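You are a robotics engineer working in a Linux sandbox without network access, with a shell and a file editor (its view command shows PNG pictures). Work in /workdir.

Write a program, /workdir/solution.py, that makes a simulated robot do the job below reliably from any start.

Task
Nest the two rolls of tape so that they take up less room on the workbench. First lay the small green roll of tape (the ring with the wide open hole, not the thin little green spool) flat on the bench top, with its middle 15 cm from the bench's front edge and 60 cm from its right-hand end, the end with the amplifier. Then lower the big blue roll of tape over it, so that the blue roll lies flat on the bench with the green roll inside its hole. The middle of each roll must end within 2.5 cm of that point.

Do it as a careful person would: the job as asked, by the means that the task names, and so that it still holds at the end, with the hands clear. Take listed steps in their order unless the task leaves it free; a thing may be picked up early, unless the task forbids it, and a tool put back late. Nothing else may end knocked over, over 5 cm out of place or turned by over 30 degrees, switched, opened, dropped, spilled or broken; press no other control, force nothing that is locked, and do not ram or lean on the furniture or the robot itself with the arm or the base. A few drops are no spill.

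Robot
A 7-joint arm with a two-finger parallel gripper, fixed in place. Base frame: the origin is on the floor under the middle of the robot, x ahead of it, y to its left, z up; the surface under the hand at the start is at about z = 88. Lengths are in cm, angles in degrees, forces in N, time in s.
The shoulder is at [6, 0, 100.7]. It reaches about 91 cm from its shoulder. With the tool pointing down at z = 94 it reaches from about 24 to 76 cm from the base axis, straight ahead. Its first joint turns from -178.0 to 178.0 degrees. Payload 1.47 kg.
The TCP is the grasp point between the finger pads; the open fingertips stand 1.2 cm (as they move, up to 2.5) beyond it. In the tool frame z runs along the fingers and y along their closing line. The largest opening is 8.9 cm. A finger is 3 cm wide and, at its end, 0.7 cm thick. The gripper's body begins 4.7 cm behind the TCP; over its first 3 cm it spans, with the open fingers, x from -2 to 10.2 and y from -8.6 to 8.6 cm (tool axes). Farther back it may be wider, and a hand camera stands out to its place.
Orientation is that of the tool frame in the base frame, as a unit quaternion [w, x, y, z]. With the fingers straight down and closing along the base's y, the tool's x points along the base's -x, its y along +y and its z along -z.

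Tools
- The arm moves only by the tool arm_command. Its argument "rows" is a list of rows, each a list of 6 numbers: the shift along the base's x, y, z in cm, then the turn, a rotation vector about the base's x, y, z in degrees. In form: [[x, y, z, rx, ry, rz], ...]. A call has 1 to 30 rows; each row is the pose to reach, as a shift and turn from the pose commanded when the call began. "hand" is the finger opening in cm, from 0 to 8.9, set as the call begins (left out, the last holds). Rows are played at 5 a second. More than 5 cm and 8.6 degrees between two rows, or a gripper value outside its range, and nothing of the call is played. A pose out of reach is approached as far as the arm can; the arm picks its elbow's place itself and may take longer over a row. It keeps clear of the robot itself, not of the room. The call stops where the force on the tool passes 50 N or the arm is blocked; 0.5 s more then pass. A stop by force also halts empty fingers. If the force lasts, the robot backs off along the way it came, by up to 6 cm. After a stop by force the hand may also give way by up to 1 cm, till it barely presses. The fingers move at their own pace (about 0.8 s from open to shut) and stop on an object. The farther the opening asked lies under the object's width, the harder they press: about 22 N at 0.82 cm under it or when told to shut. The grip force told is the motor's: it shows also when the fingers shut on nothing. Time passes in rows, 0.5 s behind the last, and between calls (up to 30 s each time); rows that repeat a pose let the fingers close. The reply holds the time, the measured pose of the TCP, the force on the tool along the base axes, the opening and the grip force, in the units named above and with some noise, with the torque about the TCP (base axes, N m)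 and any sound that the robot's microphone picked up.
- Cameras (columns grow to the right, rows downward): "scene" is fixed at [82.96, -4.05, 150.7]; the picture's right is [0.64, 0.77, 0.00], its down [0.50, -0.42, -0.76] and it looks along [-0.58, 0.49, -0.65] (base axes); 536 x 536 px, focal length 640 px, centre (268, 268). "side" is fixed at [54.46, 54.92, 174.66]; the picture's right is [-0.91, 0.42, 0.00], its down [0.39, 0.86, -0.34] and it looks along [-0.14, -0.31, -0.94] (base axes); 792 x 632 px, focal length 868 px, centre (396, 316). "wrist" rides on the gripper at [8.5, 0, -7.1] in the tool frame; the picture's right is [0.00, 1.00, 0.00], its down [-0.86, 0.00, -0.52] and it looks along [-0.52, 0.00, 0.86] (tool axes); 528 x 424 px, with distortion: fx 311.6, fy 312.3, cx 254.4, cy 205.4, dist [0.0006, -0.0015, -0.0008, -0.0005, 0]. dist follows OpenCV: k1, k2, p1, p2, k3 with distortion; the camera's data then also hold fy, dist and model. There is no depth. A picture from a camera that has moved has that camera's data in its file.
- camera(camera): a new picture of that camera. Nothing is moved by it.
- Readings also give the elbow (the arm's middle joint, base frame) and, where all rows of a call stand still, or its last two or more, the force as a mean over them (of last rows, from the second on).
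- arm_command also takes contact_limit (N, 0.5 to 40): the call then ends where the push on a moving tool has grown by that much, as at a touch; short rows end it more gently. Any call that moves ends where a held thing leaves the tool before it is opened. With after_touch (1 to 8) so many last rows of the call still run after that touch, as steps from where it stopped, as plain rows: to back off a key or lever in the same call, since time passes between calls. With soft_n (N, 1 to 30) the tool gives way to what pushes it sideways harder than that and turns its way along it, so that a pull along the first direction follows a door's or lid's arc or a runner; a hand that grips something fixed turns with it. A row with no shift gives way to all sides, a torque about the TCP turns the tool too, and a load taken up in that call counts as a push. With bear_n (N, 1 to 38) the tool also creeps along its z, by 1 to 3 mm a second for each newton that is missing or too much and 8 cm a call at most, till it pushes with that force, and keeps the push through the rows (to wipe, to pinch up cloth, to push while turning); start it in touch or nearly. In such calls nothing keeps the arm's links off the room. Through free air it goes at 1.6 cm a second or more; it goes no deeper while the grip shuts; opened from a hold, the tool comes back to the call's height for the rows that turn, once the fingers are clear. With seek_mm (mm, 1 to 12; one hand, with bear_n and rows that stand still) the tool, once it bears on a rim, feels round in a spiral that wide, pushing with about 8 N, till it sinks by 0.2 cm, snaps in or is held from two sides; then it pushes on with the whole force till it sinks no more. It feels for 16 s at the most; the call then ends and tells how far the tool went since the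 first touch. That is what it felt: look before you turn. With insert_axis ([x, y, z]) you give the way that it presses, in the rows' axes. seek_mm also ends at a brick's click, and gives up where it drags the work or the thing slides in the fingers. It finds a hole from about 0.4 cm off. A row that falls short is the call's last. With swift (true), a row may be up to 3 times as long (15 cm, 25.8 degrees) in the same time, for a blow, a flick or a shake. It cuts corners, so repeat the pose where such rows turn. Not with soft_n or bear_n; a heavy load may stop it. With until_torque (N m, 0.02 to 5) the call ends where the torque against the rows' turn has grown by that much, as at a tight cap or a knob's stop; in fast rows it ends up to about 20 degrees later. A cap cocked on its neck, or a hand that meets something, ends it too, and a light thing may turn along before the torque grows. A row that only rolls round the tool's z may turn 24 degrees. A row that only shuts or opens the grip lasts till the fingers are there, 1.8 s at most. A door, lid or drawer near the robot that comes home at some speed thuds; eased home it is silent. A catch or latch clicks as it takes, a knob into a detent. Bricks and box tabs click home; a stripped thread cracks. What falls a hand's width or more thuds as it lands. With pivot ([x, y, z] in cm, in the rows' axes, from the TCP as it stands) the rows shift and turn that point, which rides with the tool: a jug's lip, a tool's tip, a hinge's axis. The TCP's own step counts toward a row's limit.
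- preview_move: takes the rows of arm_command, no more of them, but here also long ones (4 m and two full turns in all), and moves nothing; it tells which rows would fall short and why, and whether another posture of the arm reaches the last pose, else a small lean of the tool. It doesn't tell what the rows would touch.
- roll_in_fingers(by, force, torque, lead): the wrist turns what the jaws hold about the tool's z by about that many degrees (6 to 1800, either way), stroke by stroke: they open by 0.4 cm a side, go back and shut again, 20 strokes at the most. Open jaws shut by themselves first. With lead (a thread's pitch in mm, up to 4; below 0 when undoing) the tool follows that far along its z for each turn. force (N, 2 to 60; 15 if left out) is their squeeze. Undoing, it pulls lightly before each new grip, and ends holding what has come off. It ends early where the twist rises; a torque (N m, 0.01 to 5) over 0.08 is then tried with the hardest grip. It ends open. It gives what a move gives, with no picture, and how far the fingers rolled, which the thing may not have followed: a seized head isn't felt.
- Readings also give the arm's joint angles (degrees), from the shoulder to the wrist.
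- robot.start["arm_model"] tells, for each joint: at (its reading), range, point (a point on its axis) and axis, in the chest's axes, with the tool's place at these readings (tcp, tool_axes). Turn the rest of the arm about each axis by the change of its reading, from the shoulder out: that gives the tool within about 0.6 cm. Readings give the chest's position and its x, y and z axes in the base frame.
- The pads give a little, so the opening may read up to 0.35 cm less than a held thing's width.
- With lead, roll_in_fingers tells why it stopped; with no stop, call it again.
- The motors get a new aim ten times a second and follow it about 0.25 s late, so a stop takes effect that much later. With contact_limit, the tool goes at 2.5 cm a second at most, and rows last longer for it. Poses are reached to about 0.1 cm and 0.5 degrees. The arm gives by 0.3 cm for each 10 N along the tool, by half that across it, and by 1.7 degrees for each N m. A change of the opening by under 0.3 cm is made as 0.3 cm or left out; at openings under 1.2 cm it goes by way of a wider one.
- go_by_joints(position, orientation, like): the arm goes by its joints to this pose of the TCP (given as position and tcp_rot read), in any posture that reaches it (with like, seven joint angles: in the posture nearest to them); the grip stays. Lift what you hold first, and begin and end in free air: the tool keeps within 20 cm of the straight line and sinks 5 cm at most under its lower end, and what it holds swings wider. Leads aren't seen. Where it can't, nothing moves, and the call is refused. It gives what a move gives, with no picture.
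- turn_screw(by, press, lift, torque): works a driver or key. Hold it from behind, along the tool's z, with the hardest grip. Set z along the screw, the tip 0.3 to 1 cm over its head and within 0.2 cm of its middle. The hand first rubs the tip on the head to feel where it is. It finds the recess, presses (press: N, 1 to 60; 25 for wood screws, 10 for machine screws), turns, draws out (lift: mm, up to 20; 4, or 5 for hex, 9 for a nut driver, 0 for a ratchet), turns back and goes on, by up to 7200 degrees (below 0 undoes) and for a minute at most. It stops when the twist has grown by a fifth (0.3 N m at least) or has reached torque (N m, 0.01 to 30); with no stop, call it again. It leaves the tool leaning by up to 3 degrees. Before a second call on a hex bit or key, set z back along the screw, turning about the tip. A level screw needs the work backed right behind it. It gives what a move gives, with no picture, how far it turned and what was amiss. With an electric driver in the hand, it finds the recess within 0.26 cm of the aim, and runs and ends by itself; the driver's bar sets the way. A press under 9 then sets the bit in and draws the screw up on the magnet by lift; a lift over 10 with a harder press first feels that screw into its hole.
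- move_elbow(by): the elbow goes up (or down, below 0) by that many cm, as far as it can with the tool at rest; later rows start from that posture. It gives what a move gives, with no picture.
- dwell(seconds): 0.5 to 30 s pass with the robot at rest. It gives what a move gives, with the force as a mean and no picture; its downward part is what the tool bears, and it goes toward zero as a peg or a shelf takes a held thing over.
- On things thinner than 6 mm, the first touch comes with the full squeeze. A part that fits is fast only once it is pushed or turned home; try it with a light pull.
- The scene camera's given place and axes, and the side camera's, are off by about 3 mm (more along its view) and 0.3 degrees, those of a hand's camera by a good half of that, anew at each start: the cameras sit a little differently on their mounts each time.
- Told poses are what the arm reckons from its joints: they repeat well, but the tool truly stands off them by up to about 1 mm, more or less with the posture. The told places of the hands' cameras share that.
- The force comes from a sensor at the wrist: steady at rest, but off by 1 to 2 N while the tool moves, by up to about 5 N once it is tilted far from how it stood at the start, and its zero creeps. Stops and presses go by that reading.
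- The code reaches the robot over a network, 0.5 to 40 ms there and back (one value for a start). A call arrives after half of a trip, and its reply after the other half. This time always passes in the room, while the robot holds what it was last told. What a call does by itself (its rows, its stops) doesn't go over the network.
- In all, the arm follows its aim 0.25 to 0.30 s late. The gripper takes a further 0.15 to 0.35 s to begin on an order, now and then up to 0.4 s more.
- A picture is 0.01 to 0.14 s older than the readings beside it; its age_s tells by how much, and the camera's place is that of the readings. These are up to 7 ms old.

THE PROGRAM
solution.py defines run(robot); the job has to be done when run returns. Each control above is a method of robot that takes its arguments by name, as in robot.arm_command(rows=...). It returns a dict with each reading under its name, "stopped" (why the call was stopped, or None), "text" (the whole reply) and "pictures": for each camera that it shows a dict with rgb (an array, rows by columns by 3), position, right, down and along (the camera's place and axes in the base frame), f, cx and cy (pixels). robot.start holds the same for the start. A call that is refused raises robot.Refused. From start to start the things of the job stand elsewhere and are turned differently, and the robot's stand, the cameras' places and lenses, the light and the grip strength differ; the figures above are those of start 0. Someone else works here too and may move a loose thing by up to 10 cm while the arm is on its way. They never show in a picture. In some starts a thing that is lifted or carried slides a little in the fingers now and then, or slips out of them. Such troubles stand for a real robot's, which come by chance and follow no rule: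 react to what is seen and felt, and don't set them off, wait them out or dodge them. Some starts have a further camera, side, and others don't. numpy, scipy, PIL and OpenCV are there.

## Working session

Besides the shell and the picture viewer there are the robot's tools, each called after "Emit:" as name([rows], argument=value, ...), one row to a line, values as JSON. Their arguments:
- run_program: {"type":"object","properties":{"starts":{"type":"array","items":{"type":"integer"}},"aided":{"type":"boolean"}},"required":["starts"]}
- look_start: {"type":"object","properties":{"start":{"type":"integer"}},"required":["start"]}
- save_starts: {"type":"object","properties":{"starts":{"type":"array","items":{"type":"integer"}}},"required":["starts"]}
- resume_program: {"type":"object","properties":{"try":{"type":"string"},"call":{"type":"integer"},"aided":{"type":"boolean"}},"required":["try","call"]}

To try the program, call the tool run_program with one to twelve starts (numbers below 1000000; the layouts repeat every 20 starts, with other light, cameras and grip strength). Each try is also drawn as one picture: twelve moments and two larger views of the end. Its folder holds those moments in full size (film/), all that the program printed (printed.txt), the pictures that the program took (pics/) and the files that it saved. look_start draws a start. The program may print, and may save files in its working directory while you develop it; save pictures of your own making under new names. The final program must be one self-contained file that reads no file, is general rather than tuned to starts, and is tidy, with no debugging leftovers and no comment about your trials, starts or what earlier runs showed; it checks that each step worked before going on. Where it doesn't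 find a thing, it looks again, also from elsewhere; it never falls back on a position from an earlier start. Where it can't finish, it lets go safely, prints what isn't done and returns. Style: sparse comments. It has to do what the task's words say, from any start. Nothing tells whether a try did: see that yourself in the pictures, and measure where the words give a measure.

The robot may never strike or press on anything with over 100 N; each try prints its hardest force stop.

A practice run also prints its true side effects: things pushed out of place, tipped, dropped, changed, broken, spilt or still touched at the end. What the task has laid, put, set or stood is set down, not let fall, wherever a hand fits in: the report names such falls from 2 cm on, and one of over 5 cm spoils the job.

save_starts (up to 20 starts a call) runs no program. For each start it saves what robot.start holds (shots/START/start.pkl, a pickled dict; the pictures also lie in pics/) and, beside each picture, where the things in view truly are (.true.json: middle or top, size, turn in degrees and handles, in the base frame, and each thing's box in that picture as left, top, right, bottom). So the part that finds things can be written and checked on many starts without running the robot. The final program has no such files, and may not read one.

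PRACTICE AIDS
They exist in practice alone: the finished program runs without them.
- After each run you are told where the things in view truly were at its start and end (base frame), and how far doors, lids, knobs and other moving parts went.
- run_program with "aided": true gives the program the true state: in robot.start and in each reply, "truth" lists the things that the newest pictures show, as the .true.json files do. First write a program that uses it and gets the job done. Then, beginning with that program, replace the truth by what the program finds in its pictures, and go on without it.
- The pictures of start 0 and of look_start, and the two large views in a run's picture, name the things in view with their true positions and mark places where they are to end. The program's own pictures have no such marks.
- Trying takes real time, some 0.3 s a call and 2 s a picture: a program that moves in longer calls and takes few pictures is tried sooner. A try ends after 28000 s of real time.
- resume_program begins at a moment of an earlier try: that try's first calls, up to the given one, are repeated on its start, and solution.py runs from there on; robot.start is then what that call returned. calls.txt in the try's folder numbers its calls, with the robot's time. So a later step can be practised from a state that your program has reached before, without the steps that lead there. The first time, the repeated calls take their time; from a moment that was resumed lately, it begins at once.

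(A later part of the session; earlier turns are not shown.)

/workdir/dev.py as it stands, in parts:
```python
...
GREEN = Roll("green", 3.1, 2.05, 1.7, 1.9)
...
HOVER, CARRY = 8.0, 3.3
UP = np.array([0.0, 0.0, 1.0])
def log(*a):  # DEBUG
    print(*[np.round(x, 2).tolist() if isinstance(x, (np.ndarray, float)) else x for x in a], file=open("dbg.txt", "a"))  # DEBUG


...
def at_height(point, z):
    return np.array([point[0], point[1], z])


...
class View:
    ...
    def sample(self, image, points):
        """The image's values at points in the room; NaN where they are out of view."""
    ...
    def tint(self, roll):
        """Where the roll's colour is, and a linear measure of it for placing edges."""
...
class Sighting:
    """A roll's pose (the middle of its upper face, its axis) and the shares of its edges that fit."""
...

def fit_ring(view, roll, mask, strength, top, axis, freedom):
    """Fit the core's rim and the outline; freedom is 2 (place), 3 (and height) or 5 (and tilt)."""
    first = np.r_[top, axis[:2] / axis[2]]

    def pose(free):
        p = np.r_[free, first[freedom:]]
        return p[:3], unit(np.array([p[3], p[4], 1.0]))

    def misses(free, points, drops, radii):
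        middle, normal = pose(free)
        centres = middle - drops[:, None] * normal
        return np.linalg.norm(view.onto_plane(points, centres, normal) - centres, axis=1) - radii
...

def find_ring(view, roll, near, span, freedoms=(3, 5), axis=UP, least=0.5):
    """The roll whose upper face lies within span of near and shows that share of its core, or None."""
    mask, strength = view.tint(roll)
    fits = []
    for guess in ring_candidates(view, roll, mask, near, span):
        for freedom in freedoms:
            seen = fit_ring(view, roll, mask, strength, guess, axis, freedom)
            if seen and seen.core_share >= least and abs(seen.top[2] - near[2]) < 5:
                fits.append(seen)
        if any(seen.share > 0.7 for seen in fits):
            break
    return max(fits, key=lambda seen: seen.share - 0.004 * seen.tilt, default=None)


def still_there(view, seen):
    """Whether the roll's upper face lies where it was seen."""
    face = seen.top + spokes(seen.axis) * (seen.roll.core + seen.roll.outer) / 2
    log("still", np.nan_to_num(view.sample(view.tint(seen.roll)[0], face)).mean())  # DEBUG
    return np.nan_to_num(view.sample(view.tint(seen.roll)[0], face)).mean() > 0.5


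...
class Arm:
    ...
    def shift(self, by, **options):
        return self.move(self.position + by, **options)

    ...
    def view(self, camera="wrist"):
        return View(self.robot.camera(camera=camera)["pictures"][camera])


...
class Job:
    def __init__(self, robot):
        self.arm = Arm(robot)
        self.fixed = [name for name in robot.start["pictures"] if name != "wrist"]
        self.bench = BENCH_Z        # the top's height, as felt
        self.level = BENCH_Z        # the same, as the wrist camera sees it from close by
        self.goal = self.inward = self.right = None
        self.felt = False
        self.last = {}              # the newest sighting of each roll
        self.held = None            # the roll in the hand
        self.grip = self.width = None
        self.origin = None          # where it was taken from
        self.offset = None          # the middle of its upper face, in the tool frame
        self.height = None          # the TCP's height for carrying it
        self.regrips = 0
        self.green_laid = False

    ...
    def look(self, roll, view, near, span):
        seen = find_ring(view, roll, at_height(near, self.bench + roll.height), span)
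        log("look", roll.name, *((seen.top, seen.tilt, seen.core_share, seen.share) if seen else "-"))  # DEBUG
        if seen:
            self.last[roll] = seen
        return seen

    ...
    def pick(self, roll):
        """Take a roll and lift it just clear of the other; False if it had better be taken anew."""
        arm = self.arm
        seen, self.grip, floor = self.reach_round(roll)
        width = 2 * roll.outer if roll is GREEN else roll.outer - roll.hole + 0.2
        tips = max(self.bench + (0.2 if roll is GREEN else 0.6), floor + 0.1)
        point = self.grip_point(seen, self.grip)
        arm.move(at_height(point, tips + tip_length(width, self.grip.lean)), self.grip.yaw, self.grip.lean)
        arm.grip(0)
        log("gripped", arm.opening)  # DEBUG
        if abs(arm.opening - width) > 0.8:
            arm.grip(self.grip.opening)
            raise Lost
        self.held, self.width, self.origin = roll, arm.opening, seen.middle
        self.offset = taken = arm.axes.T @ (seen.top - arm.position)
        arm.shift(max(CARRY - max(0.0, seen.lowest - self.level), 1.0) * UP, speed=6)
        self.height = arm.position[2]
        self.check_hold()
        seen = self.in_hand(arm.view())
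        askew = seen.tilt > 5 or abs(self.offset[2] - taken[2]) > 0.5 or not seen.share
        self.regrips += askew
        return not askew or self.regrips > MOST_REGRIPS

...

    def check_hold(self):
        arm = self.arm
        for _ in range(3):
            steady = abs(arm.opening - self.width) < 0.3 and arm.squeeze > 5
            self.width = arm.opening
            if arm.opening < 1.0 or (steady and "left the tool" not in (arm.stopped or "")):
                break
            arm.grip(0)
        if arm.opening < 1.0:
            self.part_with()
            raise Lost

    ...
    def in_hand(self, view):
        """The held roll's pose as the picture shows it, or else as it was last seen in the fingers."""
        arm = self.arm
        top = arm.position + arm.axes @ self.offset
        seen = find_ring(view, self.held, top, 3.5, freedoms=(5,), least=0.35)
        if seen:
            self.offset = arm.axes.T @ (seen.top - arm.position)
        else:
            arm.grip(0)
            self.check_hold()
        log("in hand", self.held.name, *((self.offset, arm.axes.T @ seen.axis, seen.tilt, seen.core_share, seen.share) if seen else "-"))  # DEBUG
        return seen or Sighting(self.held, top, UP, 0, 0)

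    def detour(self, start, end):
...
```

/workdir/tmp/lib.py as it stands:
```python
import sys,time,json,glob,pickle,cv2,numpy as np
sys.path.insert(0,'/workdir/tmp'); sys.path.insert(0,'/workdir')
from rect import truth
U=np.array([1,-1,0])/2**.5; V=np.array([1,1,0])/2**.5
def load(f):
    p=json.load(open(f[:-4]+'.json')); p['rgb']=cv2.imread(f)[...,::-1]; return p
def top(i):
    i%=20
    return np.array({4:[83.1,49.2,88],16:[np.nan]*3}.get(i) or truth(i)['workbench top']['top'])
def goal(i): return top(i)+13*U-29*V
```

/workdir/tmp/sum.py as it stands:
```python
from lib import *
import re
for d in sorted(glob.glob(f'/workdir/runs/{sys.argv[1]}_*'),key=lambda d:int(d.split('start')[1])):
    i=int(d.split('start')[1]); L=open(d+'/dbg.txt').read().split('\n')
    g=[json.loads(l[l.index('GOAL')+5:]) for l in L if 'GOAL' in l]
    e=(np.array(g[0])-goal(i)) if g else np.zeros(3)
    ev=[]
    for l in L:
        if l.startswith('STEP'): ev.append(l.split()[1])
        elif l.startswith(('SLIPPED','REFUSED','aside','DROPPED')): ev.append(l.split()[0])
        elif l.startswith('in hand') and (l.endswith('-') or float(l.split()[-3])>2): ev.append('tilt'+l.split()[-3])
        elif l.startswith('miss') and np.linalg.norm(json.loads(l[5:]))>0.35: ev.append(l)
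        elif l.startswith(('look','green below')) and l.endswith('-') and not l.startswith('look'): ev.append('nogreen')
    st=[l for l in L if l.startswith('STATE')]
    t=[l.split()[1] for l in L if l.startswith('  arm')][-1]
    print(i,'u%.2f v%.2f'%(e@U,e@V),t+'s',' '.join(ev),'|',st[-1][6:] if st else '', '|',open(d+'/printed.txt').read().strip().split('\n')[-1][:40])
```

View /workdir/tmp/a.png

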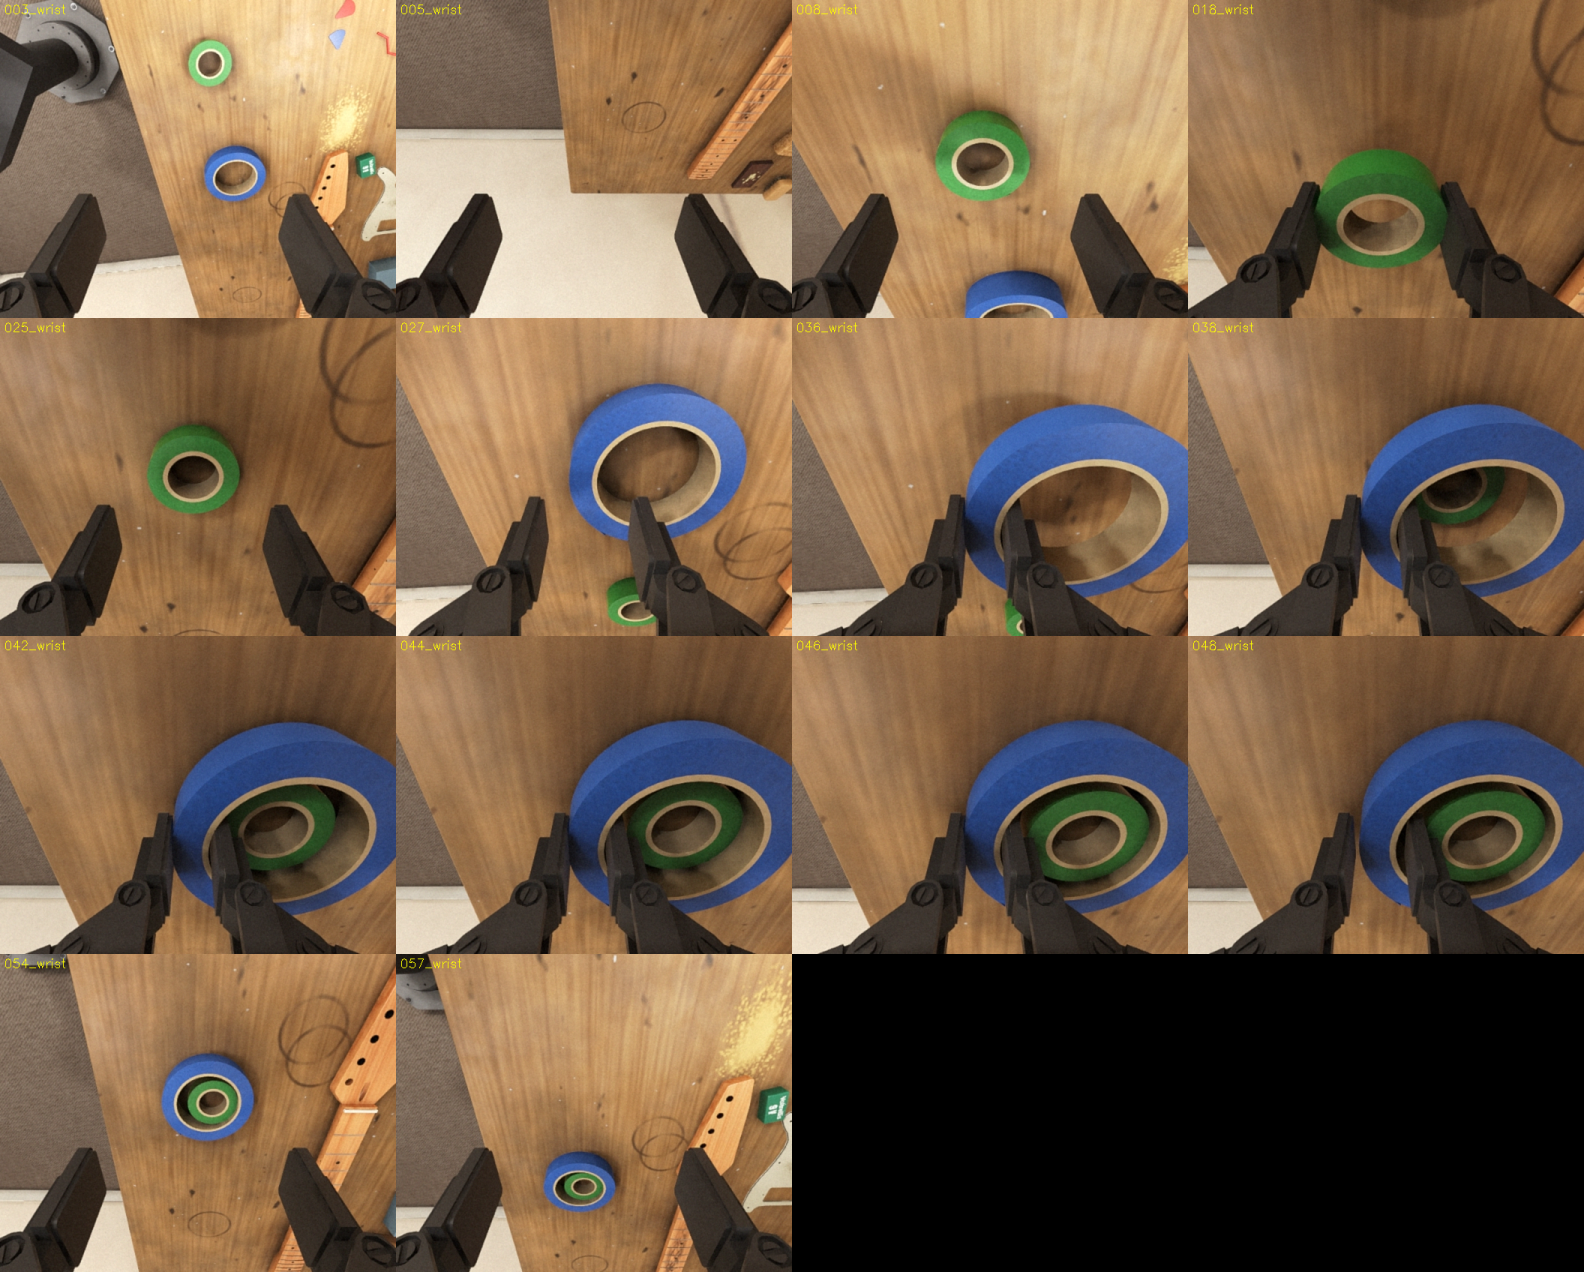

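```bash
cd /workdir && python3 - <<'EOF'
s = open('dev.py').read()
def rep(a, b):
    global s
    assert s.count(a) == 1, (s.count(a), a)
    s = s.replace(a, b)
rep('''    log("still", np.nan_to_num(view.sample(view.tint(seen.roll)[0], face)).mean())  # DEBUG
    return np.nan_to_num(view.sample(view.tint(seen.roll)[0], face)).mean() > 0.5
''', '''    coloured = view.sample(view.tint(seen.roll)[0], face)
    log("still", np.nansum(coloured) / max(1, np.isfinite(coloured).sum()))  # DEBUG
    return np.nansum(coloured) > 0.5 * np.isfinite(coloured).sum()
''')
rep('''def find_ring(view, roll, near, span, freedoms=(3, 5), axis=UP, least=0.5):''',
    '''def find_ring(view, roll, near, span, freedoms=(3, 5), least=0.5, floor=-np.inf):''')
rep('''            seen = fit_ring(view, roll, mask, strength, guess, axis, freedom)
            if seen and seen.core_share >= least and abs(seen.top[2] - near[2]) < 5:''',
'''            seen = fit_ring(view, roll, mask, strength, guess, freedom)
            if seen and seen.core_share >= least and abs(seen.top[2] - near[2]) < 5 and seen.lowest > floor:''')
rep('''def fit_ring(view, roll, mask, strength, top, axis, freedom):''', '''def fit_ring(view, roll, mask, strength, top, freedom):''')
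rep('''    first = np.r_[top, axis[:2] / axis[2]]
''', '''    first = np.r_[top, 0.0, 0.0]
''')
rep('''at_height(near, self.bench + roll.height), span)''', '''at_height(near, self.bench + roll.height), span, floor=self.level - 2)''')
open('dev.py', 'w').write(s)
EOF
python3 tmp/stage.py 1:g,0.2,0.1 2:g,-2.2,0 3:g,0,-4.7 8:g,0,-6.3 9:g,-7.5,0 11:gmove,-7,4
```

```text
(no output)
```

Emit:
run_program(starts=[1,2,3,8,9,11])

```text
start 1: the program ran to its end; ended at 112 s after 84 calls; force stops 0; side effects: none; picture: runs/014_start1/film.png
truly, at the start (base frame, cm): insulating tape middle [26.9, 51.7, 88.9], turned -173.0 degrees; workbench top top [72.5, 45.6, 88.0], turned -45.0 degrees; masking tape middle [39.7, 37.2, 89.2], turned 137.0 degrees
truly, at the end (base frame, cm): insulating tape middle [61.3, 16.2, 88.9], turned -176.0 degrees; workbench top top [72.5, 45.6, 88.0], turned -45.0 degrees; masking tape middle [60.8, 15.6, 89.2], turned -165.0 degrees; spare guitar neck middle [83.9, 19.0, 89.0], turned -45.0 degrees; green nine-volt battery middle [68.0, 43.8, 88.8], turned -30.0 degrees; white scratchplate middle [86.4, 41.2, 88.1], turned -45.0 degrees; battery test key middle [68.4, 55.0, 90.9], slid to -0.0 (shut 0.0, open 0.2); blue plectrum middle [46.0, 54.4, 88.1], turned 55.0 degrees; wire offcut middle [52.4, 58.1, 88.2], turned -5.0 degrees; battery tester middle [67.2, 58.7, 89.3], turned -45.0 degrees
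truly, parts that move: battery test key slides from 0 (shut) to 2 (open) mm: -0 at the start, -0 to -0 on the way, -0 at the end; tuner switch turns from -14 (shut) to 14 (open) degrees: -14 at the start, -14 to -14 on the way, -14 at the end
staged ['g', '0.2', '0.1']
The green roll isn't in the fingers; looking for it again.
The green roll lies inside the blue one at the goal.

start 2: the program ran to its end; ended at 110 s after 88 calls; force stops 0; side effects: none; picture: runs/014_start2/film.png
truly, at the start (base frame, cm): insulating tape middle [32.4, 53.0, 88.9], turned -17.0 degrees; workbench top top [76.0, 49.2, 88.0], turned -45.0 degrees; masking tape middle [52.5, 34.1, 89.2], turned -156.0 degrees
truly, at the end (base frame, cm): insulating tape middle [64.8, 19.7, 88.9], turned -32.0 degrees; workbench top top [76.0, 49.2, 88.0], turned -45.0 degrees; masking tape middle [64.3, 19.2, 89.2], turned 167.0 degrees; spare guitar neck middle [87.4, 22.6, 89.0], turned -45.0 degrees; green nine-volt battery middle [71.5, 47.3, 88.8], turned -30.0 degrees; white scratchplate middle [89.9, 44.7, 88.1], turned -45.0 degrees; battery test key middle [71.9, 58.5, 90.9], slid to -0.0 (shut 0.0, open 0.2); blue plectrum middle [49.5, 57.9, 88.1], turned 55.0 degrees; wire offcut middle [55.9, 61.7, 88.2], turned -5.0 degrees; battery tester middle [70.7, 62.3, 89.3], turned -45.0 degrees; white lithium cell middle [81.3, 60.1, 91.7], turned -45.0 degrees
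truly, parts that move: battery test key slides from 0 (shut) to 2 (open) mm: -0 at the start, -0 to -0 on the way, -0 at the end; tuner switch turns from -14 (shut) to 14 (open) degrees: -14 at the start, -14 to -14 on the way, -14 at the end; second bench drawer slides from 0 (shut) to 360 (open) mm: 0 at the start, 0 to 0 on the way, 0 at the end
staged ['g', '-2.2', '0']
The green roll isn't in the fingers; looking for it again.
The green roll lies inside the blue one at the goal.

start 3: the program ran to its end; ended at 93 s after 68 calls; force stops 0; side effects: none; picture: runs/014_start3/film.png
truly, at the start (base frame, cm): insulating tape middle [39.0, 46.3, 88.9], turned 75.0 degrees; workbench top top [76.0, 42.1, 88.0], turned -45.0 degrees; masking tape middle [48.9, 32.3, 89.2], turned -66.0 degrees; blue plectrum middle [49.5, 50.8, 88.1], turned 55.0 degrees; red plectrum middle [47.3, 53.7, 88.1], turned -15.0 degrees; desoldering wick middle [44.3, 60.5, 88.4], turned 25.0 degrees; red hookup wire middle [34.4, 68.1, 90.8], turned -45.0 degrees; wire offcut middle [55.9, 54.6, 88.2], turned -5.0 degrees; pot holding block middle [33.2, 69.3, 89.5], turned -45.0 degrees; volume pot middle [32.1, 70.4, 90.3], turned -45.0 degrees
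truly, at the end (base frame, cm): insulating tape middle [29.2, 47.3, 88.9], turned 73.0 degrees; workbench top top [76.0, 42.1, 88.0], turned -45.0 degrees; masking tape middle [51.3, 33.2, 89.2], turned -61.0 degrees; desoldering wick middle [44.3, 60.5, 88.4], turned 25.0 degrees; red plectrum middle [47.3, 53.7, 88.1], turned -15.0 degrees; red hookup wire middle [34.4, 68.1, 90.8], turned -45.0 degrees; blue plectrum middle [49.5, 50.8, 88.1], turned 55.0 degrees; pot holding block middle [33.2, 69.3, 89.5], turned -45.0 degrees; volume pot middle [32.1, 70.4, 90.3], turned -45.0 degrees; scorched soldering board middle [35.3, 72.8, 88.3], turned -45.0 degrees; guitar lead plug middle [50.1, 65.1, 88.7], turned 46.0 degrees; wire offcut middle [55.9, 54.6, 88.2], turned -5.0 degrees; jack holding block middle [38.2, 76.4, 89.5], turned -45.0 degrees; loose output jack middle [37.1, 77.4, 91.1], turned -45.0 degrees; white hookup wire middle [49.0, 76.1, 88.4], turned -45.0 degrees; tuner switch middle [62.0, 70.8, 90.8], turned to -14.0 degrees (shut -14.0, open 14.0)
truly, parts that move: battery test key slides from 0 (shut) to 2 (open) mm: -0 at the start, -0 to -0 on the way, -0 at the end; tuner switch turns from -14 (shut) to 14 (open) degrees: -14 at the start, -14 to -14 on the way, -14 at the end
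staged ['g', '0', '-4.7']
The green roll isn't in the fingers; looking for it again.
Not done: laying the green roll at its place and lowering the blue roll over the green one (there is no free spot for the green roll).

start 8: the program ran to its end; ended at 95 s after 70 calls; force stops 0; side effects: none; picture: runs/014_start8/film.png
truly, at the start (base frame, cm): insulating tape middle [30.6, 54.5, 88.9], turned 8.0 degrees; workbench top top [79.5, 52.7, 88.0], turned -45.0 degrees; masking tape middle [39.4, 43.5, 89.2], turned 134.0 degrees
truly, at the end (base frame, cm): insulating tape middle [71.4, 19.3, 88.9], turned -2.0 degrees; masking tape middle [39.4, 43.5, 89.2], turned 134.0 degrees; spare guitar neck middle [91.0, 26.1, 89.0], turned -45.0 degrees; green nine-volt battery middle [75.1, 50.9, 88.8], turned -30.0 degrees
truly, parts that move: second bench drawer slides from 0 (shut) to 360 (open) mm: 0 at the start, 0 to 0 on the way, 0 at the end
staged ['g', '0', '-6.3']
The green roll isn't in the fingers; looking for it again.
Not done: laying the green roll at its place and lowering the blue roll over the green one (there is no free spot for the green roll).

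start 9: the program ran to its end; ended at 117 s after 90 calls; force stops 0; side effects: none; picture: runs/014_start9/film.png
truly, at the start (base frame, cm): insulating tape middle [32.0, 50.9, 88.9], turned 5.0 degrees; workbench top top [76.0, 49.2, 88.0], turned -45.0 degrees; masking tape middle [45.3, 40.0, 89.2], turned -100.0 degrees
truly, at the end (base frame, cm): insulating tape middle [64.9, 19.6, 88.9], turned 3.0 degrees; masking tape middle [64.5, 19.1, 89.2], turned -102.0 degrees; spare guitar neck middle [87.4, 22.6, 89.0], turned -45.0 degrees; green nine-volt battery middle [71.5, 47.3, 88.8], turned -30.0 degrees; white scratchplate middle [89.9, 44.7, 88.1], turned -45.0 degrees; battery test key middle [71.9, 58.5, 90.9], slid to -0.0 (shut 0.0, open 0.2); blue plectrum middle [49.5, 57.9, 88.1], turned 55.0 degrees; wire offcut middle [55.9, 61.7, 88.2], turned -5.0 degrees; battery tester middle [70.7, 62.3, 89.3], turned -45.0 degrees
truly, parts that move: battery test key slides from 0 (shut) to 2 (open) mm: -0 at the start, -0 to -0 on the way, -0 at the end
staged ['g', '-7.5', '0']
The green roll isn't in the fingers; looking for it again.
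The green roll lies inside the blue one at the goal.

start 11: the program ran to its end; ended at 91 s after 70 calls; force stops 0; side effects: none; picture: runs/014_start11/film.png
truly, at the start (base frame, cm): insulating tape middle [33.1, 47.7, 88.9], turned 7.0 degrees; workbench top top [72.5, 45.6, 88.0], turned -45.0 degrees; masking tape middle [54.5, 28.7, 89.2], turned 35.0 degrees
truly, at the end (base frame, cm): insulating tape middle [61.4, 16.4, 88.9], turned 1.0 degrees; workbench top top [72.5, 45.6, 88.0], turned -45.0 degrees; masking tape middle [61.0, 15.9, 89.2], turned 41.0 degrees; spare guitar neck middle [83.9, 19.0, 89.0], turned -45.0 degrees; green nine-volt battery middle [68.0, 43.8, 88.8], turned -30.0 degrees; white scratchplate middle [86.4, 41.2, 88.1], turned -45.0 degrees; blue plectrum middle [46.0, 54.4, 88.1], turned 55.0 degrees; wire offcut middle [52.4, 58.1, 88.2], turned -5.0 degrees; battery tester middle [67.2, 58.7, 89.3], turned -45.0 degrees
truly, parts that move: battery test key slides from 0 (shut) to 2 (open) mm: -0 at the start, -0 to -0 on the way, -0 at the end
staged ['gmove', '-7', '4']
The green roll isn't in the fingers; looking for it again.
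The green roll lies inside the blue one at the goal.
```

```bash
cd /workdir && python3 tmp/sum.py 014; grep -h '^still' runs/014*/dbg.txt | cut -c7-10 | tr '\n' ' '
```

```text
1 u-0.10 v-0.59 112.0s lay_green DROPPED SLIPPED clear_blue aside lay_green lay_blue | 0.71 0.67 0.05 True True | The green roll lies inside the blue one 
2 u-0.01 v-0.54 110.5s lay_green DROPPED SLIPPED clear_blue aside lay_green lay_blue | 0.7 0.74 0.07 True True | The green roll lies inside the blue one 
3 u0.07 v-0.51 93.4s lay_green DROPPED SLIPPED lay_green aside aside aside aside | 4.76 25.21 25.54 False True | Not done: laying the green roll at its p
8 u-0.05 v-0.56 94.9s lay_green DROPPED SLIPPED lay_green tilthand aside tilthand tilthand aside tilthand tilthand aside tilthand tilthand aside tilthand tilthand | 7.08 36.5 34.94 False True | Not done: laying the green roll at its p
9 u0.23 v-0.38 116.5s lay_green DROPPED SLIPPED lay_green tilt29.2 aside tilt29.47 lay_green lay_blue | 0.61 0.72 0.11 True True | The green roll lies inside the blue one 
11 u0.02 v-0.42 91.2s lay_green SLIPPED lay_green lay_blue | 0.65 0.83 0.18 True True | The green roll lies inside the blue one 
1.0 0.87 1.0 0.82 1.0 1.0 0.84 1.0 0.87 1.0 0.84 1.0 0.91 1.0 1.0 1.0 1.0 1.0 0.84 
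```

```bash
cd /workdir && sed -n '/DROPPED/,$p' runs/014_start3/dbg.txt | cut -c1-200 | head -42; echo; sed -n '/DROPPED/,$p' runs/014_start8/dbg.txt | cut -c1-200 | head -36; ls runs/014_start3/pics/*wrist.png runs/014_start8/pics/*wrist.png | cut -c10- | tr '\n' ' '
```

```text
DROPPED
SLIPPED
  arm 33.5 [45.56, 28.84, 96.06] 134 0.2 8.4 0.0 [-0.2, -0.1, -0.3] [0.01, -0.02, -0.01] [35, 4, 1, 113, 0, 63, -98]  
  arm 34.9 [44.14, 30.37, 103.0] 135 -0.3 8.89 0.1 [0.2, -0.1, -1.0] [0.02, 0.04, 0.0] [36, 2, 3, 105, 0, 74, -96]  
look green [45.67, 28.9, 92.09] 0.67 1.0 0.99
look blue [48.95, 32.35, 90.28] 0.0 0.81 0.83
STATE 4.76 25.21 25.54 False True
STEP lay_green
plan 46.07 0 0 8.9 -0.11
  arm 38.9 [45.69, 28.85, 97.55] 46 -0.1 8.89 0.0 [0.1, 0.1, 0.0] [-0.03, 0.02, 0.0] [35, 4, 1, 111, 0, 65, -10]  
look green [45.63, 28.75, 92.14] 0.0 1.0 0.97
  arm 40.0 [45.65, 28.81, 94.41] 46 0.3 8.89 0.0 [0.3, 0.2, 0.2] [-0.04, 0.05, -0.01] [35, 5, 1, 115, 0, 60, -10]  
  arm 42.6 [45.57, 28.82, 89.81] 46 0.2 8.89 0.1 [-0.3, 0.0, -0.4] [-0.01, -0.04, 0.0] [35, 8, 1, 119, 0, 53, -10]  
  arm 44.1 [45.58, 28.8, 89.26] 46 0.5 8.89 0.0 [-0.2, 0.2, 0.5] [-0.05, -0.01, 0.0] [34, 8, 1, 120, 0, 52, -10] stopped in row 5: the force on the tool changed by as much as was aske 
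still 0.91
  arm 45.1 [45.65, 28.72, 90.3] 46 -0.3 8.89 0.2 [0.3, -0.1, -0.6] [0.01, 0.04, 0.0] [35, 8, 1, 118, 0, 54, -10]  
  arm 47.2 [45.72, 28.76, 90.46] 46 0.1 6.16 19.7 [-0.7, -0.5, 2.8] [-0.03, -0.04, 0.0] [35, 8, 2, 118, 0, 54, -10]  
gripped 6.16
  arm 48.1 [45.69, 28.75, 91.26] 46 0.0 6.16 19.9 [-0.1, 0.0, -0.6] [0.0, -0.01, -0.01] [34, 7, 2, 118, 0, 55, -10]  
in hand green [0.91, 0.11, -1.69] [-0.01, 0.0, -1.0] 0.89 1.0 0.96
  arm 51.6 [64.15, 11.88, 91.27] 46 -0.1 6.16 19.3 [-0.3, 0.2, -0.2] [-0.05, -0.04, 0.0] [16, 26, -6, 91, 3, 63, -36]  
in hand green [0.89, 0.12, -1.72] [-0.02, 0.0, -1.0] 0.89 1.0 0.91
  arm 53.1 [64.12, 11.86, 90.14] 46 0.0 6.16 19.9 [0.4, -0.1, 0.4] [-0.01, 0.03, -0.01] [16, 27, -6, 92, 3, 61, -36] stopped in row 4: the force on the tool changed by as much as was aske 
in hand green [0.92, 0.14, -1.67] [-0.02, 0.0, -1.0] 1.02 1.0 0.96
aside [36.28, 40.46, 88.0]
  arm 54.4 [64.14, 11.92, 91.22] 46 -0.0 6.16 19.9 [-0.1, 0.0, -0.9] [-0.01, -0.01, -0.01] [16, 26, -6, 91, 3, 63, -36]  
  arm 57.5 [44.23, 22.73, 91.26] 46 -0.2 6.16 19.6 [0.0, -0.1, -0.4] [0.0, -0.01, -0.01] [28, -1, 2, 127, 0, 54, -16]  
  arm 59.1 [39.25, 27.67, 91.31] 46 0.2 6.16 20.0 [-0.1, -0.2, -0.6] [0.03, -0.01, 0.0] [33, -3, 7, 130, 0, 53, -6]  
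  arm 61.3 [35.53, 39.93, 91.19] 46 -0.0 6.16 18.9 [0.2, -0.3, -1.1] [0.03, 0.03, -0.01] [40, 9, 14, 116, -2, 55, 9]  
in hand green [0.92, 0.15, -1.69] [-0.02, 0.0, -1.0] 1.06 1.0 0.97
  arm 62.8 [35.59, 39.88, 90.15] 46 -0.1 6.16 20.4 [0.0, -0.2, 0.3] [0.01, 0.0, 0.0] [40, 10, 14, 117, -3, 54, 10] stopped in row 5: the force on the tool changed by as much as was aske 
in hand green [0.95, 0.12, -1.69] [-0.02, 0.0, -1.0] 0.82 1.0 0.97
aside [71.41, 4.88, 88.0]
  arm 63.9 [35.59, 39.91, 91.23] 46 -0.1 6.16 19.3 [-0.1, 0.2, -0.8] [-0.03, -0.01, -0.01] [40, 9, 14, 116, -3, 56, 10]  
  arm 66.0 [39.14, 27.69, 91.24] 46 0.1 6.16 20.0 [-0.2, -0.5, -0.6] [0.06, -0.03, -0.01] [31, -3, 8, 130, 1, 53, -7]  
  arm 67.6 [44.16, 22.85, 91.25] 46 0.1 6.16 19.7 [-0.1, 0.3, -0.8] [-0.05, -0.01, -0.01] [27, -1, 4, 128, 0, 54, -16]  
  arm 71.7 [70.66, 4.26, 91.22] 46 -0.1 6.16 19.6 [-0.1, 0.1, -1.0] [-0.03, 0.0, 0.0] [7, 38, -5, 72, 3, 70, -44]  
in hand green [0.9, 0.13, -1.73] [-0.02, 0.0, -1.0] 0.94 1.0 0.95
  arm 73.3 [70.66, 4.27, 90.12] 46 -0.1 6.16 19.6 [0.2, -0.1, 0.4] [0.03, 0.02, -0.01] [7, 39, -5, 73, 3, 68, -44] stopped in row 5: the force on the tool changed by as much as was aske 
in hand green [0.96, 0.1, -1.72] [-0.02, 0.0, -1.0] 0.96 1.0 0.97
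aside [57.36, 19.11, 88.0]
  arm 74.3 [70.6, 4.32, 91.29] 46 0.1 6.16 19.6 [0.2, -0.1, -0.7] [0.0, 0.03, -0.01] [7, 39, -4, 71, 3, 70, -44]  

DROPPED
SLIPPED
  arm 34.3 [35.01, 38.92, 96.03] 135 -0.1 8.32 0.0 [-0.1, 0.2, 0.1] [-0.05, -0.01, -0.01] [50, 3, 3, 114, 0, 62, -82]  
  arm 35.6 [33.57, 40.43, 102.94] 135 0.0 8.88 0.0 [0.0, -0.3, -0.3] [0.05, 0.0, -0.01] [51, 2, 5, 104, 0, 74, -79]  
look green [34.39, 37.8, 91.25] 33.72 1.0 0.99
look blue [39.6, 43.35, 90.46] 0.3 0.91 0.89
STATE 7.08 36.5 34.94 False True
STEP lay_green
plan 43.04 0 0 8.9 1.26
  arm 39.9 [34.8, 38.13, 96.75] 43 0.0 8.88 0.1 [0.0, 0.2, 0.1] [-0.04, 0.02, 0.0] [49, 2, 4, 115, 0, 63, 10]  
look green [34.29, 37.7, 91.26] 33.69 0.98 0.9
  arm 41.0 [34.64, 38.14, 95.15] 43 0.0 8.88 0.2 [0.2, 0.3, 0.3] [-0.06, 0.04, 0.0] [49, 2, 4, 117, 0, 61, 10]  
  arm 43.8 [34.59, 38.13, 89.77] 43 0.0 8.88 0.2 [0.0, -0.1, 0.1] [0.02, 0.0, 0.0] [49, 6, 4, 122, 0, 52, 10]  
  arm 45.2 [34.56, 38.16, 89.21] 43 -0.1 8.88 0.0 [0.2, 0.0, 0.5] [-0.02, 0.03, 0.01] [49, 6, 4, 122, -1, 52, 11] stopped in row 5: the force on the tool changed by as much as was aske 
still 1.0
  arm 46.2 [34.65, 38.05, 90.27] 43 0.0 8.88 0.1 [0.3, 0.2, -0.1] [-0.03, 0.04, 0.0] [49, 5, 4, 122, 0, 53, 11]  
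  arm 48.4 [34.64, 38.06, 90.28] 43 0.0 6.05 28.3 [0.4, 0.1, -0.2] [-0.03, 0.07, 0.01] [49, 5, 4, 122, 0, 53, 11]  
gripped 6.05
  arm 49.7 [34.65, 38.07, 93.56] 43 0.0 6.05 28.2 [0.5, -0.2, -0.4] [0.03, 0.07, 0.0] [48, 3, 5, 119, 0, 58, 10]  
  arm 50.7 [34.65, 38.08, 93.53] 43 0.0 6.05 28.1 [0.5, -0.1, -0.6] [0.01, 0.07, 0.0] [48, 3, 5, 119, 0, 58, 10]  
in hand green -
aside [53.67, 36.84, 88.0]
  arm 53.8 [54.1, 37.18, 93.58] 43 0.2 6.05 27.5 [0.1, 0.2, -0.8] [-0.05, 0.02, 0.0] [38, 28, 0, 84, 0, 67, -5]  
  arm 54.8 [54.08, 37.18, 93.59] 43 0.3 6.05 27.5 [0.1, 0.1, -0.6] [-0.03, 0.02, 0.0] [38, 28, 0, 84, 0, 67, -5]  
in hand green -
  arm 57.2 [54.02, 37.15, 90.23] 43 -0.1 6.05 27.8 [0.2, 0.4, 0.2] [-0.07, 0.06, -0.01] [37, 30, 0, 87, 0, 63, -5] stopped in row 9: the force on the tool changed by as much as was aske 
  arm 58.2 [54.03, 37.17, 90.23] 43 -0.1 6.05 27.8 [0.5, 0.6, -0.2] [-0.08, 0.09, 0.01] [37, 30, 0, 87, 0, 63, -5]  
in hand green -
aside [32.53, 58.13, 88.0]
  arm 59.6 [54.09, 37.15, 93.59] 43 -0.1 6.05 27.2 [-0.2, 0.1, -0.5] [-0.02, -0.02, 0.0] [37, 28, 0, 84, 0, 68, -5]  
  arm 61.6 [48.93, 47.78, 93.47] 43 0.4 5.95 25.8 [0.2, 0.4, -0.8] [-0.06, 0.04, 0.0] [46, 36, 3, 72, -2, 72, 6]  
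  arm 63.1 [44.02, 52.67, 93.71] 43 -0.1 5.95 26.4 [0.4, 0.3, -0.4] [-0.04, 0.06, 0.0] [51, 38, 4, 68, -3, 74, 13]  
  arm 65.3 [32.8, 58.5, 93.52] 43 -0.2 5.95 26.0 [-0.3, 0.2, -1.1] [-0.05, -0.05, 0.01] [61, 37, 6, 70, -4, 73, 25]  
  arm 66.3 [32.86, 58.45, 93.52] 43 -0.2 5.95 26.2 [0.1, 0.2, -0.9] [-0.03, 0.02, 0.0] [61, 37, 6, 70, -4, 73, 25]  
in hand green -
  arm 68.5 [32.87, 58.49, 90.53] 43 -0.2 5.95 26.2 [0.3, 0.0, 0.6] [-0.03, 0.05, 0.01] [61, 38, 7, 74, -4, 68, 25] stopped in row 8: the force on the tool changed by as much as was aske 
start3/pics/000_wrist.png start3/pics/002_wrist.png start3/pics/006_wrist.png start3/pics/010_wrist.png start3/pics/013_wrist.png start3/pics/017_wrist.png start3/pics/022_wrist.png start3/pics/028_wrist.png start3/pics/031_wrist.png start3/pics/036_wrist.png start3/pics/040_wrist.png start3/pics/043_wrist.png start3/pics/045_wrist.png start3/pics/053_wrist.png start3/pics/055_wrist.png start3/pics/062_wrist.png start3/pics/064_wrist.png start3/pics/068_wrist.png start3/pics/070_wrist.png start3/pics/076_wrist.png start3/pics/078_wrist.png start8/pics/000_wrist.png start8/pics/002_wrist.png start8/pics/006_wrist.png start8/pics/010_wrist.png start8/pics/013_wrist.png start8/pics/017_wrist.png start8/pics/022_wrist.png start8/pics/028_wrist.png start8/pics/031_wrist.png start8/pics/036_wrist.png start8/pics/040_wrist.png start8/pics/046_wrist.png start8/pics/050_wrist.png start8/pics/057_wrist.png start8/pics/061_wrist.png start8/pics/068_wrist.png start8/pics/072_wrist.png start8/pics/076_wrist.png start8/pics/080_wrist.png 
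```

```bash
cd /workdir && python3 - <<'EOF'
s = open('dev.py').read()
def rep(a, b):
    global s
    assert s.count(a) == 1, (s.count(a), a)
    s = s.replace(a, b)
rep('''        self.offset = None          # the middle of its upper face, in the tool frame
''', '''        self.offset = None          # the middle of its upper face, in the tool frame
        self.normal = None          # its axis, in the tool frame
''')
rep('''        tips = max(self.bench + (0.2 if roll is GREEN else 0.6), floor + 0.1)
''', '''        raised = max(0.0, seen.lowest - self.level)
        tips = max(self.bench + raised + (0.2 if roll is GREEN else 0.6), floor + 0.1)
''')
rep('''        self.offset = taken = arm.axes.T @ (seen.top - arm.position)
        arm.shift(max(CARRY - max(0.0, seen.lowest - self.level), 1.0) * UP, speed=6)
''', '''        self.note_pose(seen)
        taken = self.offset
        arm.shift(max(CARRY - raised, 1.0) * UP, speed=6)
''')
rep('''    def check_hold(self):
''', '''    def note_pose(self, seen):
        arm = self.arm
        self.offset, self.normal = arm.axes.T @ (seen.top - arm.position), arm.axes.T @ seen.axis

    def check_hold(self):
''')
rep('''            self.offset = arm.axes.T @ (seen.top - arm.position)
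        else:
''', '''            self.note_pose(seen)
        else:
''')
rep('''        return seen or Sighting(self.held, top, UP, 0, 0)
''', '''        return seen or Sighting(self.held, top, arm.axes @ self.normal, 0, 0)
''')
open('dev.py', 'w').write(s)
EOF
python3 tmp/stage.py 3:g,0,-4.7 8:g,0,-6.3 1:gmove,-7,4 2:bput,2,1 12:bnext,9,0 13:bafter,9,0 14:g,0,6.5 17:g,3.2,0
```

```text
(no output)
```

Emit:
run_program(starts=[1,2,3,8,12,13,14,17])

```text
start 1: the program ran to its end; ended at 121 s after 90 calls; force stops 0; side effects: none; picture: runs/015_start1/film.png
truly, at the start (base frame, cm): insulating tape middle [26.9, 51.7, 88.9], turned -173.0 degrees; workbench top top [72.5, 45.6, 88.0], turned -45.0 degrees; masking tape middle [39.7, 37.2, 89.2], turned 137.0 degrees
truly, at the end (base frame, cm): insulating tape middle [61.3, 16.2, 88.9], turned -173.0 degrees; workbench top top [72.5, 45.6, 88.0], turned -45.0 degrees; masking tape middle [60.8, 15.7, 89.2], turned 136.0 degrees; spare guitar neck middle [83.9, 19.0, 89.0], turned -45.0 degrees; green nine-volt battery middle [68.0, 43.8, 88.8], turned -30.0 degrees; white scratchplate middle [86.4, 41.2, 88.1], turned -45.0 degrees; battery test key middle [68.4, 55.0, 90.9], slid to -0.0 (shut 0.0, open 0.2); blue plectrum middle [46.0, 54.4, 88.1], turned 55.0 degrees; wire offcut middle [52.4, 58.1, 88.2], turned -5.0 degrees; battery tester middle [67.2, 58.7, 89.3], turned -45.0 degrees
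truly, parts that move: tuner switch turns from -14 (shut) to 14 (open) degrees: -14 at the start, -14 to -14 on the way, -14 at the end; battery test key slides from 0 (shut) to 2 (open) mm: -0 at the start, -0 to -0 on the way, -0 at the end; tuner input jack turns from 0 (shut) to 8 (open) degrees: 0 at the start, 0 to 0 on the way, 0 at the end
staged ['gmove', '-7', '4']
The green roll lies inside the blue one at the goal.

start 2: the program ran to its end; ended at 130 s after 103 calls; force stops 0; side effects: none; picture: runs/015_start2/film.png
truly, at the start (base frame, cm): insulating tape middle [32.4, 53.0, 88.9], turned -17.0 degrees; workbench top top [76.0, 49.2, 88.0], turned -45.0 degrees; masking tape middle [52.5, 34.1, 89.2], turned -156.0 degrees
truly, at the end (base frame, cm): insulating tape middle [64.8, 19.8, 88.9], turned -17.0 degrees; workbench top top [76.0, 49.2, 88.0], turned -45.0 degrees; masking tape middle [64.3, 19.4, 89.2], turned -160.0 degrees; spare guitar neck middle [87.4, 22.6, 89.0], turned -45.0 degrees; green nine-volt battery middle [71.5, 47.3, 88.8], turned -30.0 degrees; white scratchplate middle [89.9, 44.7, 88.1], turned -45.0 degrees; battery test key middle [71.9, 58.5, 90.9], slid to -0.0 (shut 0.0, open 0.2); blue plectrum middle [49.5, 57.9, 88.1], turned 55.0 degrees; wire offcut middle [55.9, 61.7, 88.2], turned -5.0 degrees; battery tester middle [70.7, 62.3, 89.3], turned -45.0 degrees; white lithium cell middle [81.3, 60.1, 91.7], turned -45.0 degrees
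truly, parts that move: battery test key slides from 0 (shut) to 2 (open) mm: -0 at the start, -0 to -0 on the way, -0 at the end; tuner switch turns from -14 (shut) to 14 (open) degrees: -14 at the start, -14 to -14 on the way, -14 at the end; second bench drawer slides from 0 (shut) to 360 (open) mm: 0 at the start, 0 to 0 on the way, 0 at the end; tuner input jack turns from 0 (shut) to 8 (open) degrees: 0 at the start, 0 to 0 on the way, 0 at the end
staged ['bput', '2', '1']
The green roll lies inside the blue one at the goal.

start 3: the program ran to its end; ended at 90 s after 67 calls; force stops 0; side effects: none; picture: runs/015_start3/film.png
truly, at the start (base frame, cm): insulating tape middle [39.0, 46.3, 88.9], turned 75.0 degrees; workbench top top [76.0, 42.1, 88.0], turned -45.0 degrees; masking tape middle [48.9, 32.3, 89.2], turned -66.0 degrees; blue plectrum middle [49.5, 50.8, 88.1], turned 55.0 degrees; red plectrum middle [47.3, 53.7, 88.1], turned -15.0 degrees; desoldering wick middle [44.3, 60.5, 88.4], turned 25.0 degrees; red hookup wire middle [34.4, 68.1, 90.8], turned -45.0 degrees; wire offcut middle [55.9, 54.6, 88.2], turned -5.0 degrees; pot holding block middle [33.2, 69.3, 89.5], turned -45.0 degrees; volume pot middle [32.1, 70.4, 90.3], turned -45.0 degrees
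truly, at the end (base frame, cm): insulating tape middle [64.8, 12.7, 88.9], turned 65.0 degrees; workbench top top [76.0, 42.1, 88.0], turned -45.0 degrees; masking tape middle [64.4, 12.2, 89.2], turned -70.0 degrees; spare guitar neck middle [87.4, 15.5, 89.0], turned -45.0 degrees; green nine-volt battery middle [71.5, 40.3, 88.8], turned -30.0 degrees; white scratchplate middle [89.9, 37.7, 88.1], turned -45.0 degrees; battery test key middle [71.9, 51.4, 90.9], slid to -0.0 (shut 0.0, open 0.2); blue plectrum middle [49.5, 50.8, 88.1], turned 55.0 degrees; wire offcut middle [55.9, 54.6, 88.2], turned -5.0 degrees; battery tester middle [70.7, 55.2, 89.3], turned -45.0 degrees; white lithium cell middle [81.3, 53.1, 91.7], turned -45.0 degrees
truly, parts that move: battery test key slides from 0 (shut) to 2 (open) mm: -0 at the start, -0 to -0 on the way, -0 at the end; tuner switch turns from -14 (shut) to 14 (open) degrees: -14 at the start, -14 to -14 on the way, -14 at the end
staged ['g', '0', '-4.7']
The green roll isn't in the fingers; looking for it again.
The green roll lies inside the blue one at the goal.

start 8: the program ran to its end; ended at 103 s after 83 calls; force stops 0; side effects: none; picture: runs/015_start8/film.png
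truly, at the start (base frame, cm): insulating tape middle [30.6, 54.5, 88.9], turned 8.0 degrees; workbench top top [79.5, 52.7, 88.0], turned -45.0 degrees; masking tape middle [39.4, 43.5, 89.2], turned 134.0 degrees
truly, at the end (base frame, cm): insulating tape middle [71.6, 19.6, 88.9], turned 7.0 degrees; masking tape middle [40.0, 44.8, 89.2], turned 142.0 degrees; spare guitar neck middle [91.0, 26.1, 89.0], turned -45.0 degrees; green nine-volt battery middle [75.1, 50.9, 88.8], turned -30.0 degrees
truly, parts that move: second bench drawer slides from 0 (shut) to 360 (open) mm: 0 at the start, 0 to 0 on the way, 0 at the end
staged ['g', '0', '-6.3']
The green roll isn't in the fingers; looking for it again.
Not done: laying the green roll at its place and lowering the blue roll over the green one (there is no free spot for the green roll).

start 12: the program ran to its end; ended at 94 s after 71 calls; force stops 0; side effects: none; picture: runs/015_start12/film.png
truly, at the start (base frame, cm): insulating tape middle [32.0, 56.7, 88.9], turned -2.0 degrees; workbench top top [72.5, 52.7, 88.0], turned -45.0 degrees; masking tape middle [42.3, 42.1, 89.2], turned 37.0 degrees; blue plectrum middle [46.0, 61.4, 88.1], turned 55.0 degrees; green nine-volt battery middle [68.0, 50.9, 88.8], turned -30.0 degrees; red plectrum middle [43.7, 64.3, 88.1], turned -15.0 degrees; wire offcut middle [52.4, 65.2, 88.2], turned -5.0 degrees
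truly, at the end (base frame, cm): insulating tape middle [61.2, 23.5, 88.9], turned -1.0 degrees; workbench top top [72.5, 52.7, 88.0], turned -45.0 degrees; masking tape middle [60.8, 22.9, 89.2], turned 24.0 degrees; spare guitar neck middle [83.9, 26.1, 89.0], turned -45.0 degrees; green nine-volt battery middle [68.0, 50.9, 88.8], turned -30.0 degrees; white scratchplate middle [86.4, 48.3, 88.1], turned -45.0 degrees; battery test key middle [68.4, 62.0, 90.9], slid to -0.0 (shut 0.0, open 0.2); blue plectrum middle [46.0, 61.4, 88.1], turned 55.0 degrees; wire offcut middle [52.4, 65.2, 88.2], turned -5.0 degrees; battery tester middle [67.1, 65.8, 89.3], turned -45.0 degrees; white lithium cell middle [77.8, 63.7, 91.7], turned -45.0 degrees
truly, parts that move: battery test key slides from 0 (shut) to 2 (open) mm: -0 at the start, -0 to -0 on the way, -0 at the end
staged ['bnext', '9', '0']
The green roll lies inside the blue one at the goal.

start 13: the program ran to its end; ended at 98 s after 75 calls; force stops 0; side effects: none; picture: runs/015_start13/film.png
truly, at the start (base frame, cm): insulating tape middle [21.1, 52.5, 88.9], turned -85.0 degrees; workbench top top [68.9, 49.2, 88.0], turned -45.0 degrees; masking tape middle [39.8, 39.8, 89.2], turned -72.0 degrees; blue plectrum middle [42.4, 57.9, 88.1], turned 55.0 degrees; red plectrum middle [40.2, 60.8, 88.1], turned -15.0 degrees; wire offcut middle [48.9, 61.7, 88.2], turned -5.0 degrees; desoldering wick middle [37.3, 67.6, 88.4], turned 25.0 degrees; green nine-volt battery middle [64.5, 47.3, 88.8], turned -30.0 degrees; guitar lead plug middle [43.0, 72.2, 88.7], turned 46.0 degrees; battery test key middle [64.8, 58.5, 90.9], slid to -0.0 (shut 0.0, open 0.2);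 battery tester middle [63.6, 62.3, 89.3], turned -45.0 degrees; pot holding block middle [26.1, 76.4, 89.5], turned -45.0 degrees; volume pot middle [25.1, 77.5, 90.3], turned -45.0 degrees
truly, at the end (base frame, cm): insulating tape middle [57.7, 19.6, 88.9], turned -85.0 degrees; workbench top top [68.9, 49.2, 88.0], turned -45.0 degrees; masking tape middle [57.2, 19.1, 89.2], turned -74.0 degrees; spare guitar neck middle [80.4, 22.6, 89.0], turned -45.0 degrees; green nine-volt battery middle [64.5, 47.3, 88.8], turned -30.0 degrees; white scratchplate middle [82.9, 44.7, 88.1], turned -45.0 degrees; battery test key middle [64.8, 58.5, 90.9], slid to -0.0 (shut 0.0, open 0.2); blue plectrum middle [42.4, 57.9, 88.1], turned 55.0 degrees; wire offcut middle [48.9, 61.7, 88.2], turned -5.0 degrees; battery tester middle [63.6, 62.3, 89.3], turned -45.0 degrees; white lithium cell middle [74.2, 60.1, 91.7], turned -45.0 degrees
truly, parts that move: battery test key slides from 0 (shut) to 2 (open) mm: -0 at the start, -0 to -0 on the way, -0 at the end; tuner switch turns from -14 (shut) to 14 (open) degrees: -14 at the start, -14 to -14 on the way, -14 at the end; second bench drawer slides from 0 (shut) to 360 (open) mm: 0 at the start, 0 to 0 on the way, 0 at the end; tuner input jack turns from 0 (shut) to 8 (open) degrees: 0 at the start, 0 to 0 on the way, 0 at the end
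staged ['bafter', '9', '0']
The green roll lies inside the blue one at the goal.

start 14: the program ran to its end; ended at 123 s after 90 calls; force stops 0; side effects: none; picture: runs/015_start14/film.png
truly, at the start (base frame, cm): insulating tape middle [33.4, 53.0, 88.9], turned 68.0 degrees; workbench top top [79.5, 52.7, 88.0], turned -45.0 degrees; masking tape middle [48.4, 40.5, 89.2], turned 73.0 degrees
truly, at the end (base frame, cm): insulating tape middle [68.4, 22.9, 88.9], turned 63.0 degrees; workbench top top [79.5, 52.7, 88.0], turned -45.0 degrees; masking tape middle [67.8, 22.4, 89.2], turned 77.0 degrees; spare guitar neck middle [91.0, 26.1, 89.0], turned -45.0 degrees; green nine-volt battery middle [75.1, 50.9, 88.8], turned -30.0 degrees; white scratchplate middle [93.5, 48.3, 88.1], turned -45.0 degrees; blue plectrum middle [53.0, 61.4, 88.1], turned 55.0 degrees; wire offcut middle [59.5, 65.2, 88.2], turned -5.0 degrees; battery tester middle [74.2, 65.8, 89.3], turned -45.0 degrees
truly, parts that move: tuner switch turns from -14 (shut) to 14 (open) degrees: -14 at the start, -14 to -14 on the way, -14 at the end; second bench drawer slides from 0 (shut) to 360 (open) mm: 0 at the start, 0 to 0 on the way, 0 at the end
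staged ['g', '0', '6.5']
The green roll isn't in the fingers; looking for it again.
The green roll lies inside the blue one at the goal.

start 17: the program ran to its end; ended at 90 s after 70 calls; force stops 0; side effects: none; picture: runs/015_start17/film.png
truly, at the start (base frame, cm): insulating tape middle [29.6, 55.1, 88.9], turned 118.0 degrees; workbench top top [72.5, 52.7, 88.0], turned -45.0 degrees; masking tape middle [46.7, 34.2, 89.2], turned -48.0 degrees; blue plectrum middle [46.0, 61.4, 88.1], turned 55.0 degrees
truly, at the end (base frame, cm): insulating tape middle [61.3, 23.2, 88.9], turned 121.0 degrees; workbench top top [72.5, 52.7, 88.0], turned -45.0 degrees; masking tape middle [60.9, 22.8, 89.2], turned -44.0 degrees; spare guitar neck middle [83.9, 26.1, 89.0], turned -45.0 degrees; green nine-volt battery middle [68.0, 50.9, 88.8], turned -30.0 degrees; white scratchplate middle [86.4, 48.3, 88.1], turned -45.0 degrees; battery test key middle [68.4, 62.0, 90.9], slid to -0.0 (shut 0.0, open 0.2); blue plectrum middle [46.0, 61.4, 88.1], turned 55.0 degrees; wire offcut middle [52.4, 65.2, 88.2], turned -5.0 degrees; battery tester middle [67.1, 65.8, 89.3], turned -45.0 degrees; white lithium cell middle [77.8, 63.7, 91.7], turned -45.0 degrees
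truly, parts that move: tuner switch turns from -14 (shut) to 14 (open) degrees: -14 at the start, -14 to -14 on the way, -14 at the end; battery test key slides from 0 (shut) to 2 (open) mm: -0 at the start, -0 to -0 on the way, -0 at the end; second bench drawer slides from 0 (shut) to 360 (open) mm: 0 at the start, 0 to 0 on the way, 0 at the end
staged ['g', '3.2', '0']
The green roll isn't in the fingers; looking for it again.
The green roll lies inside the blue one at the goal.
```

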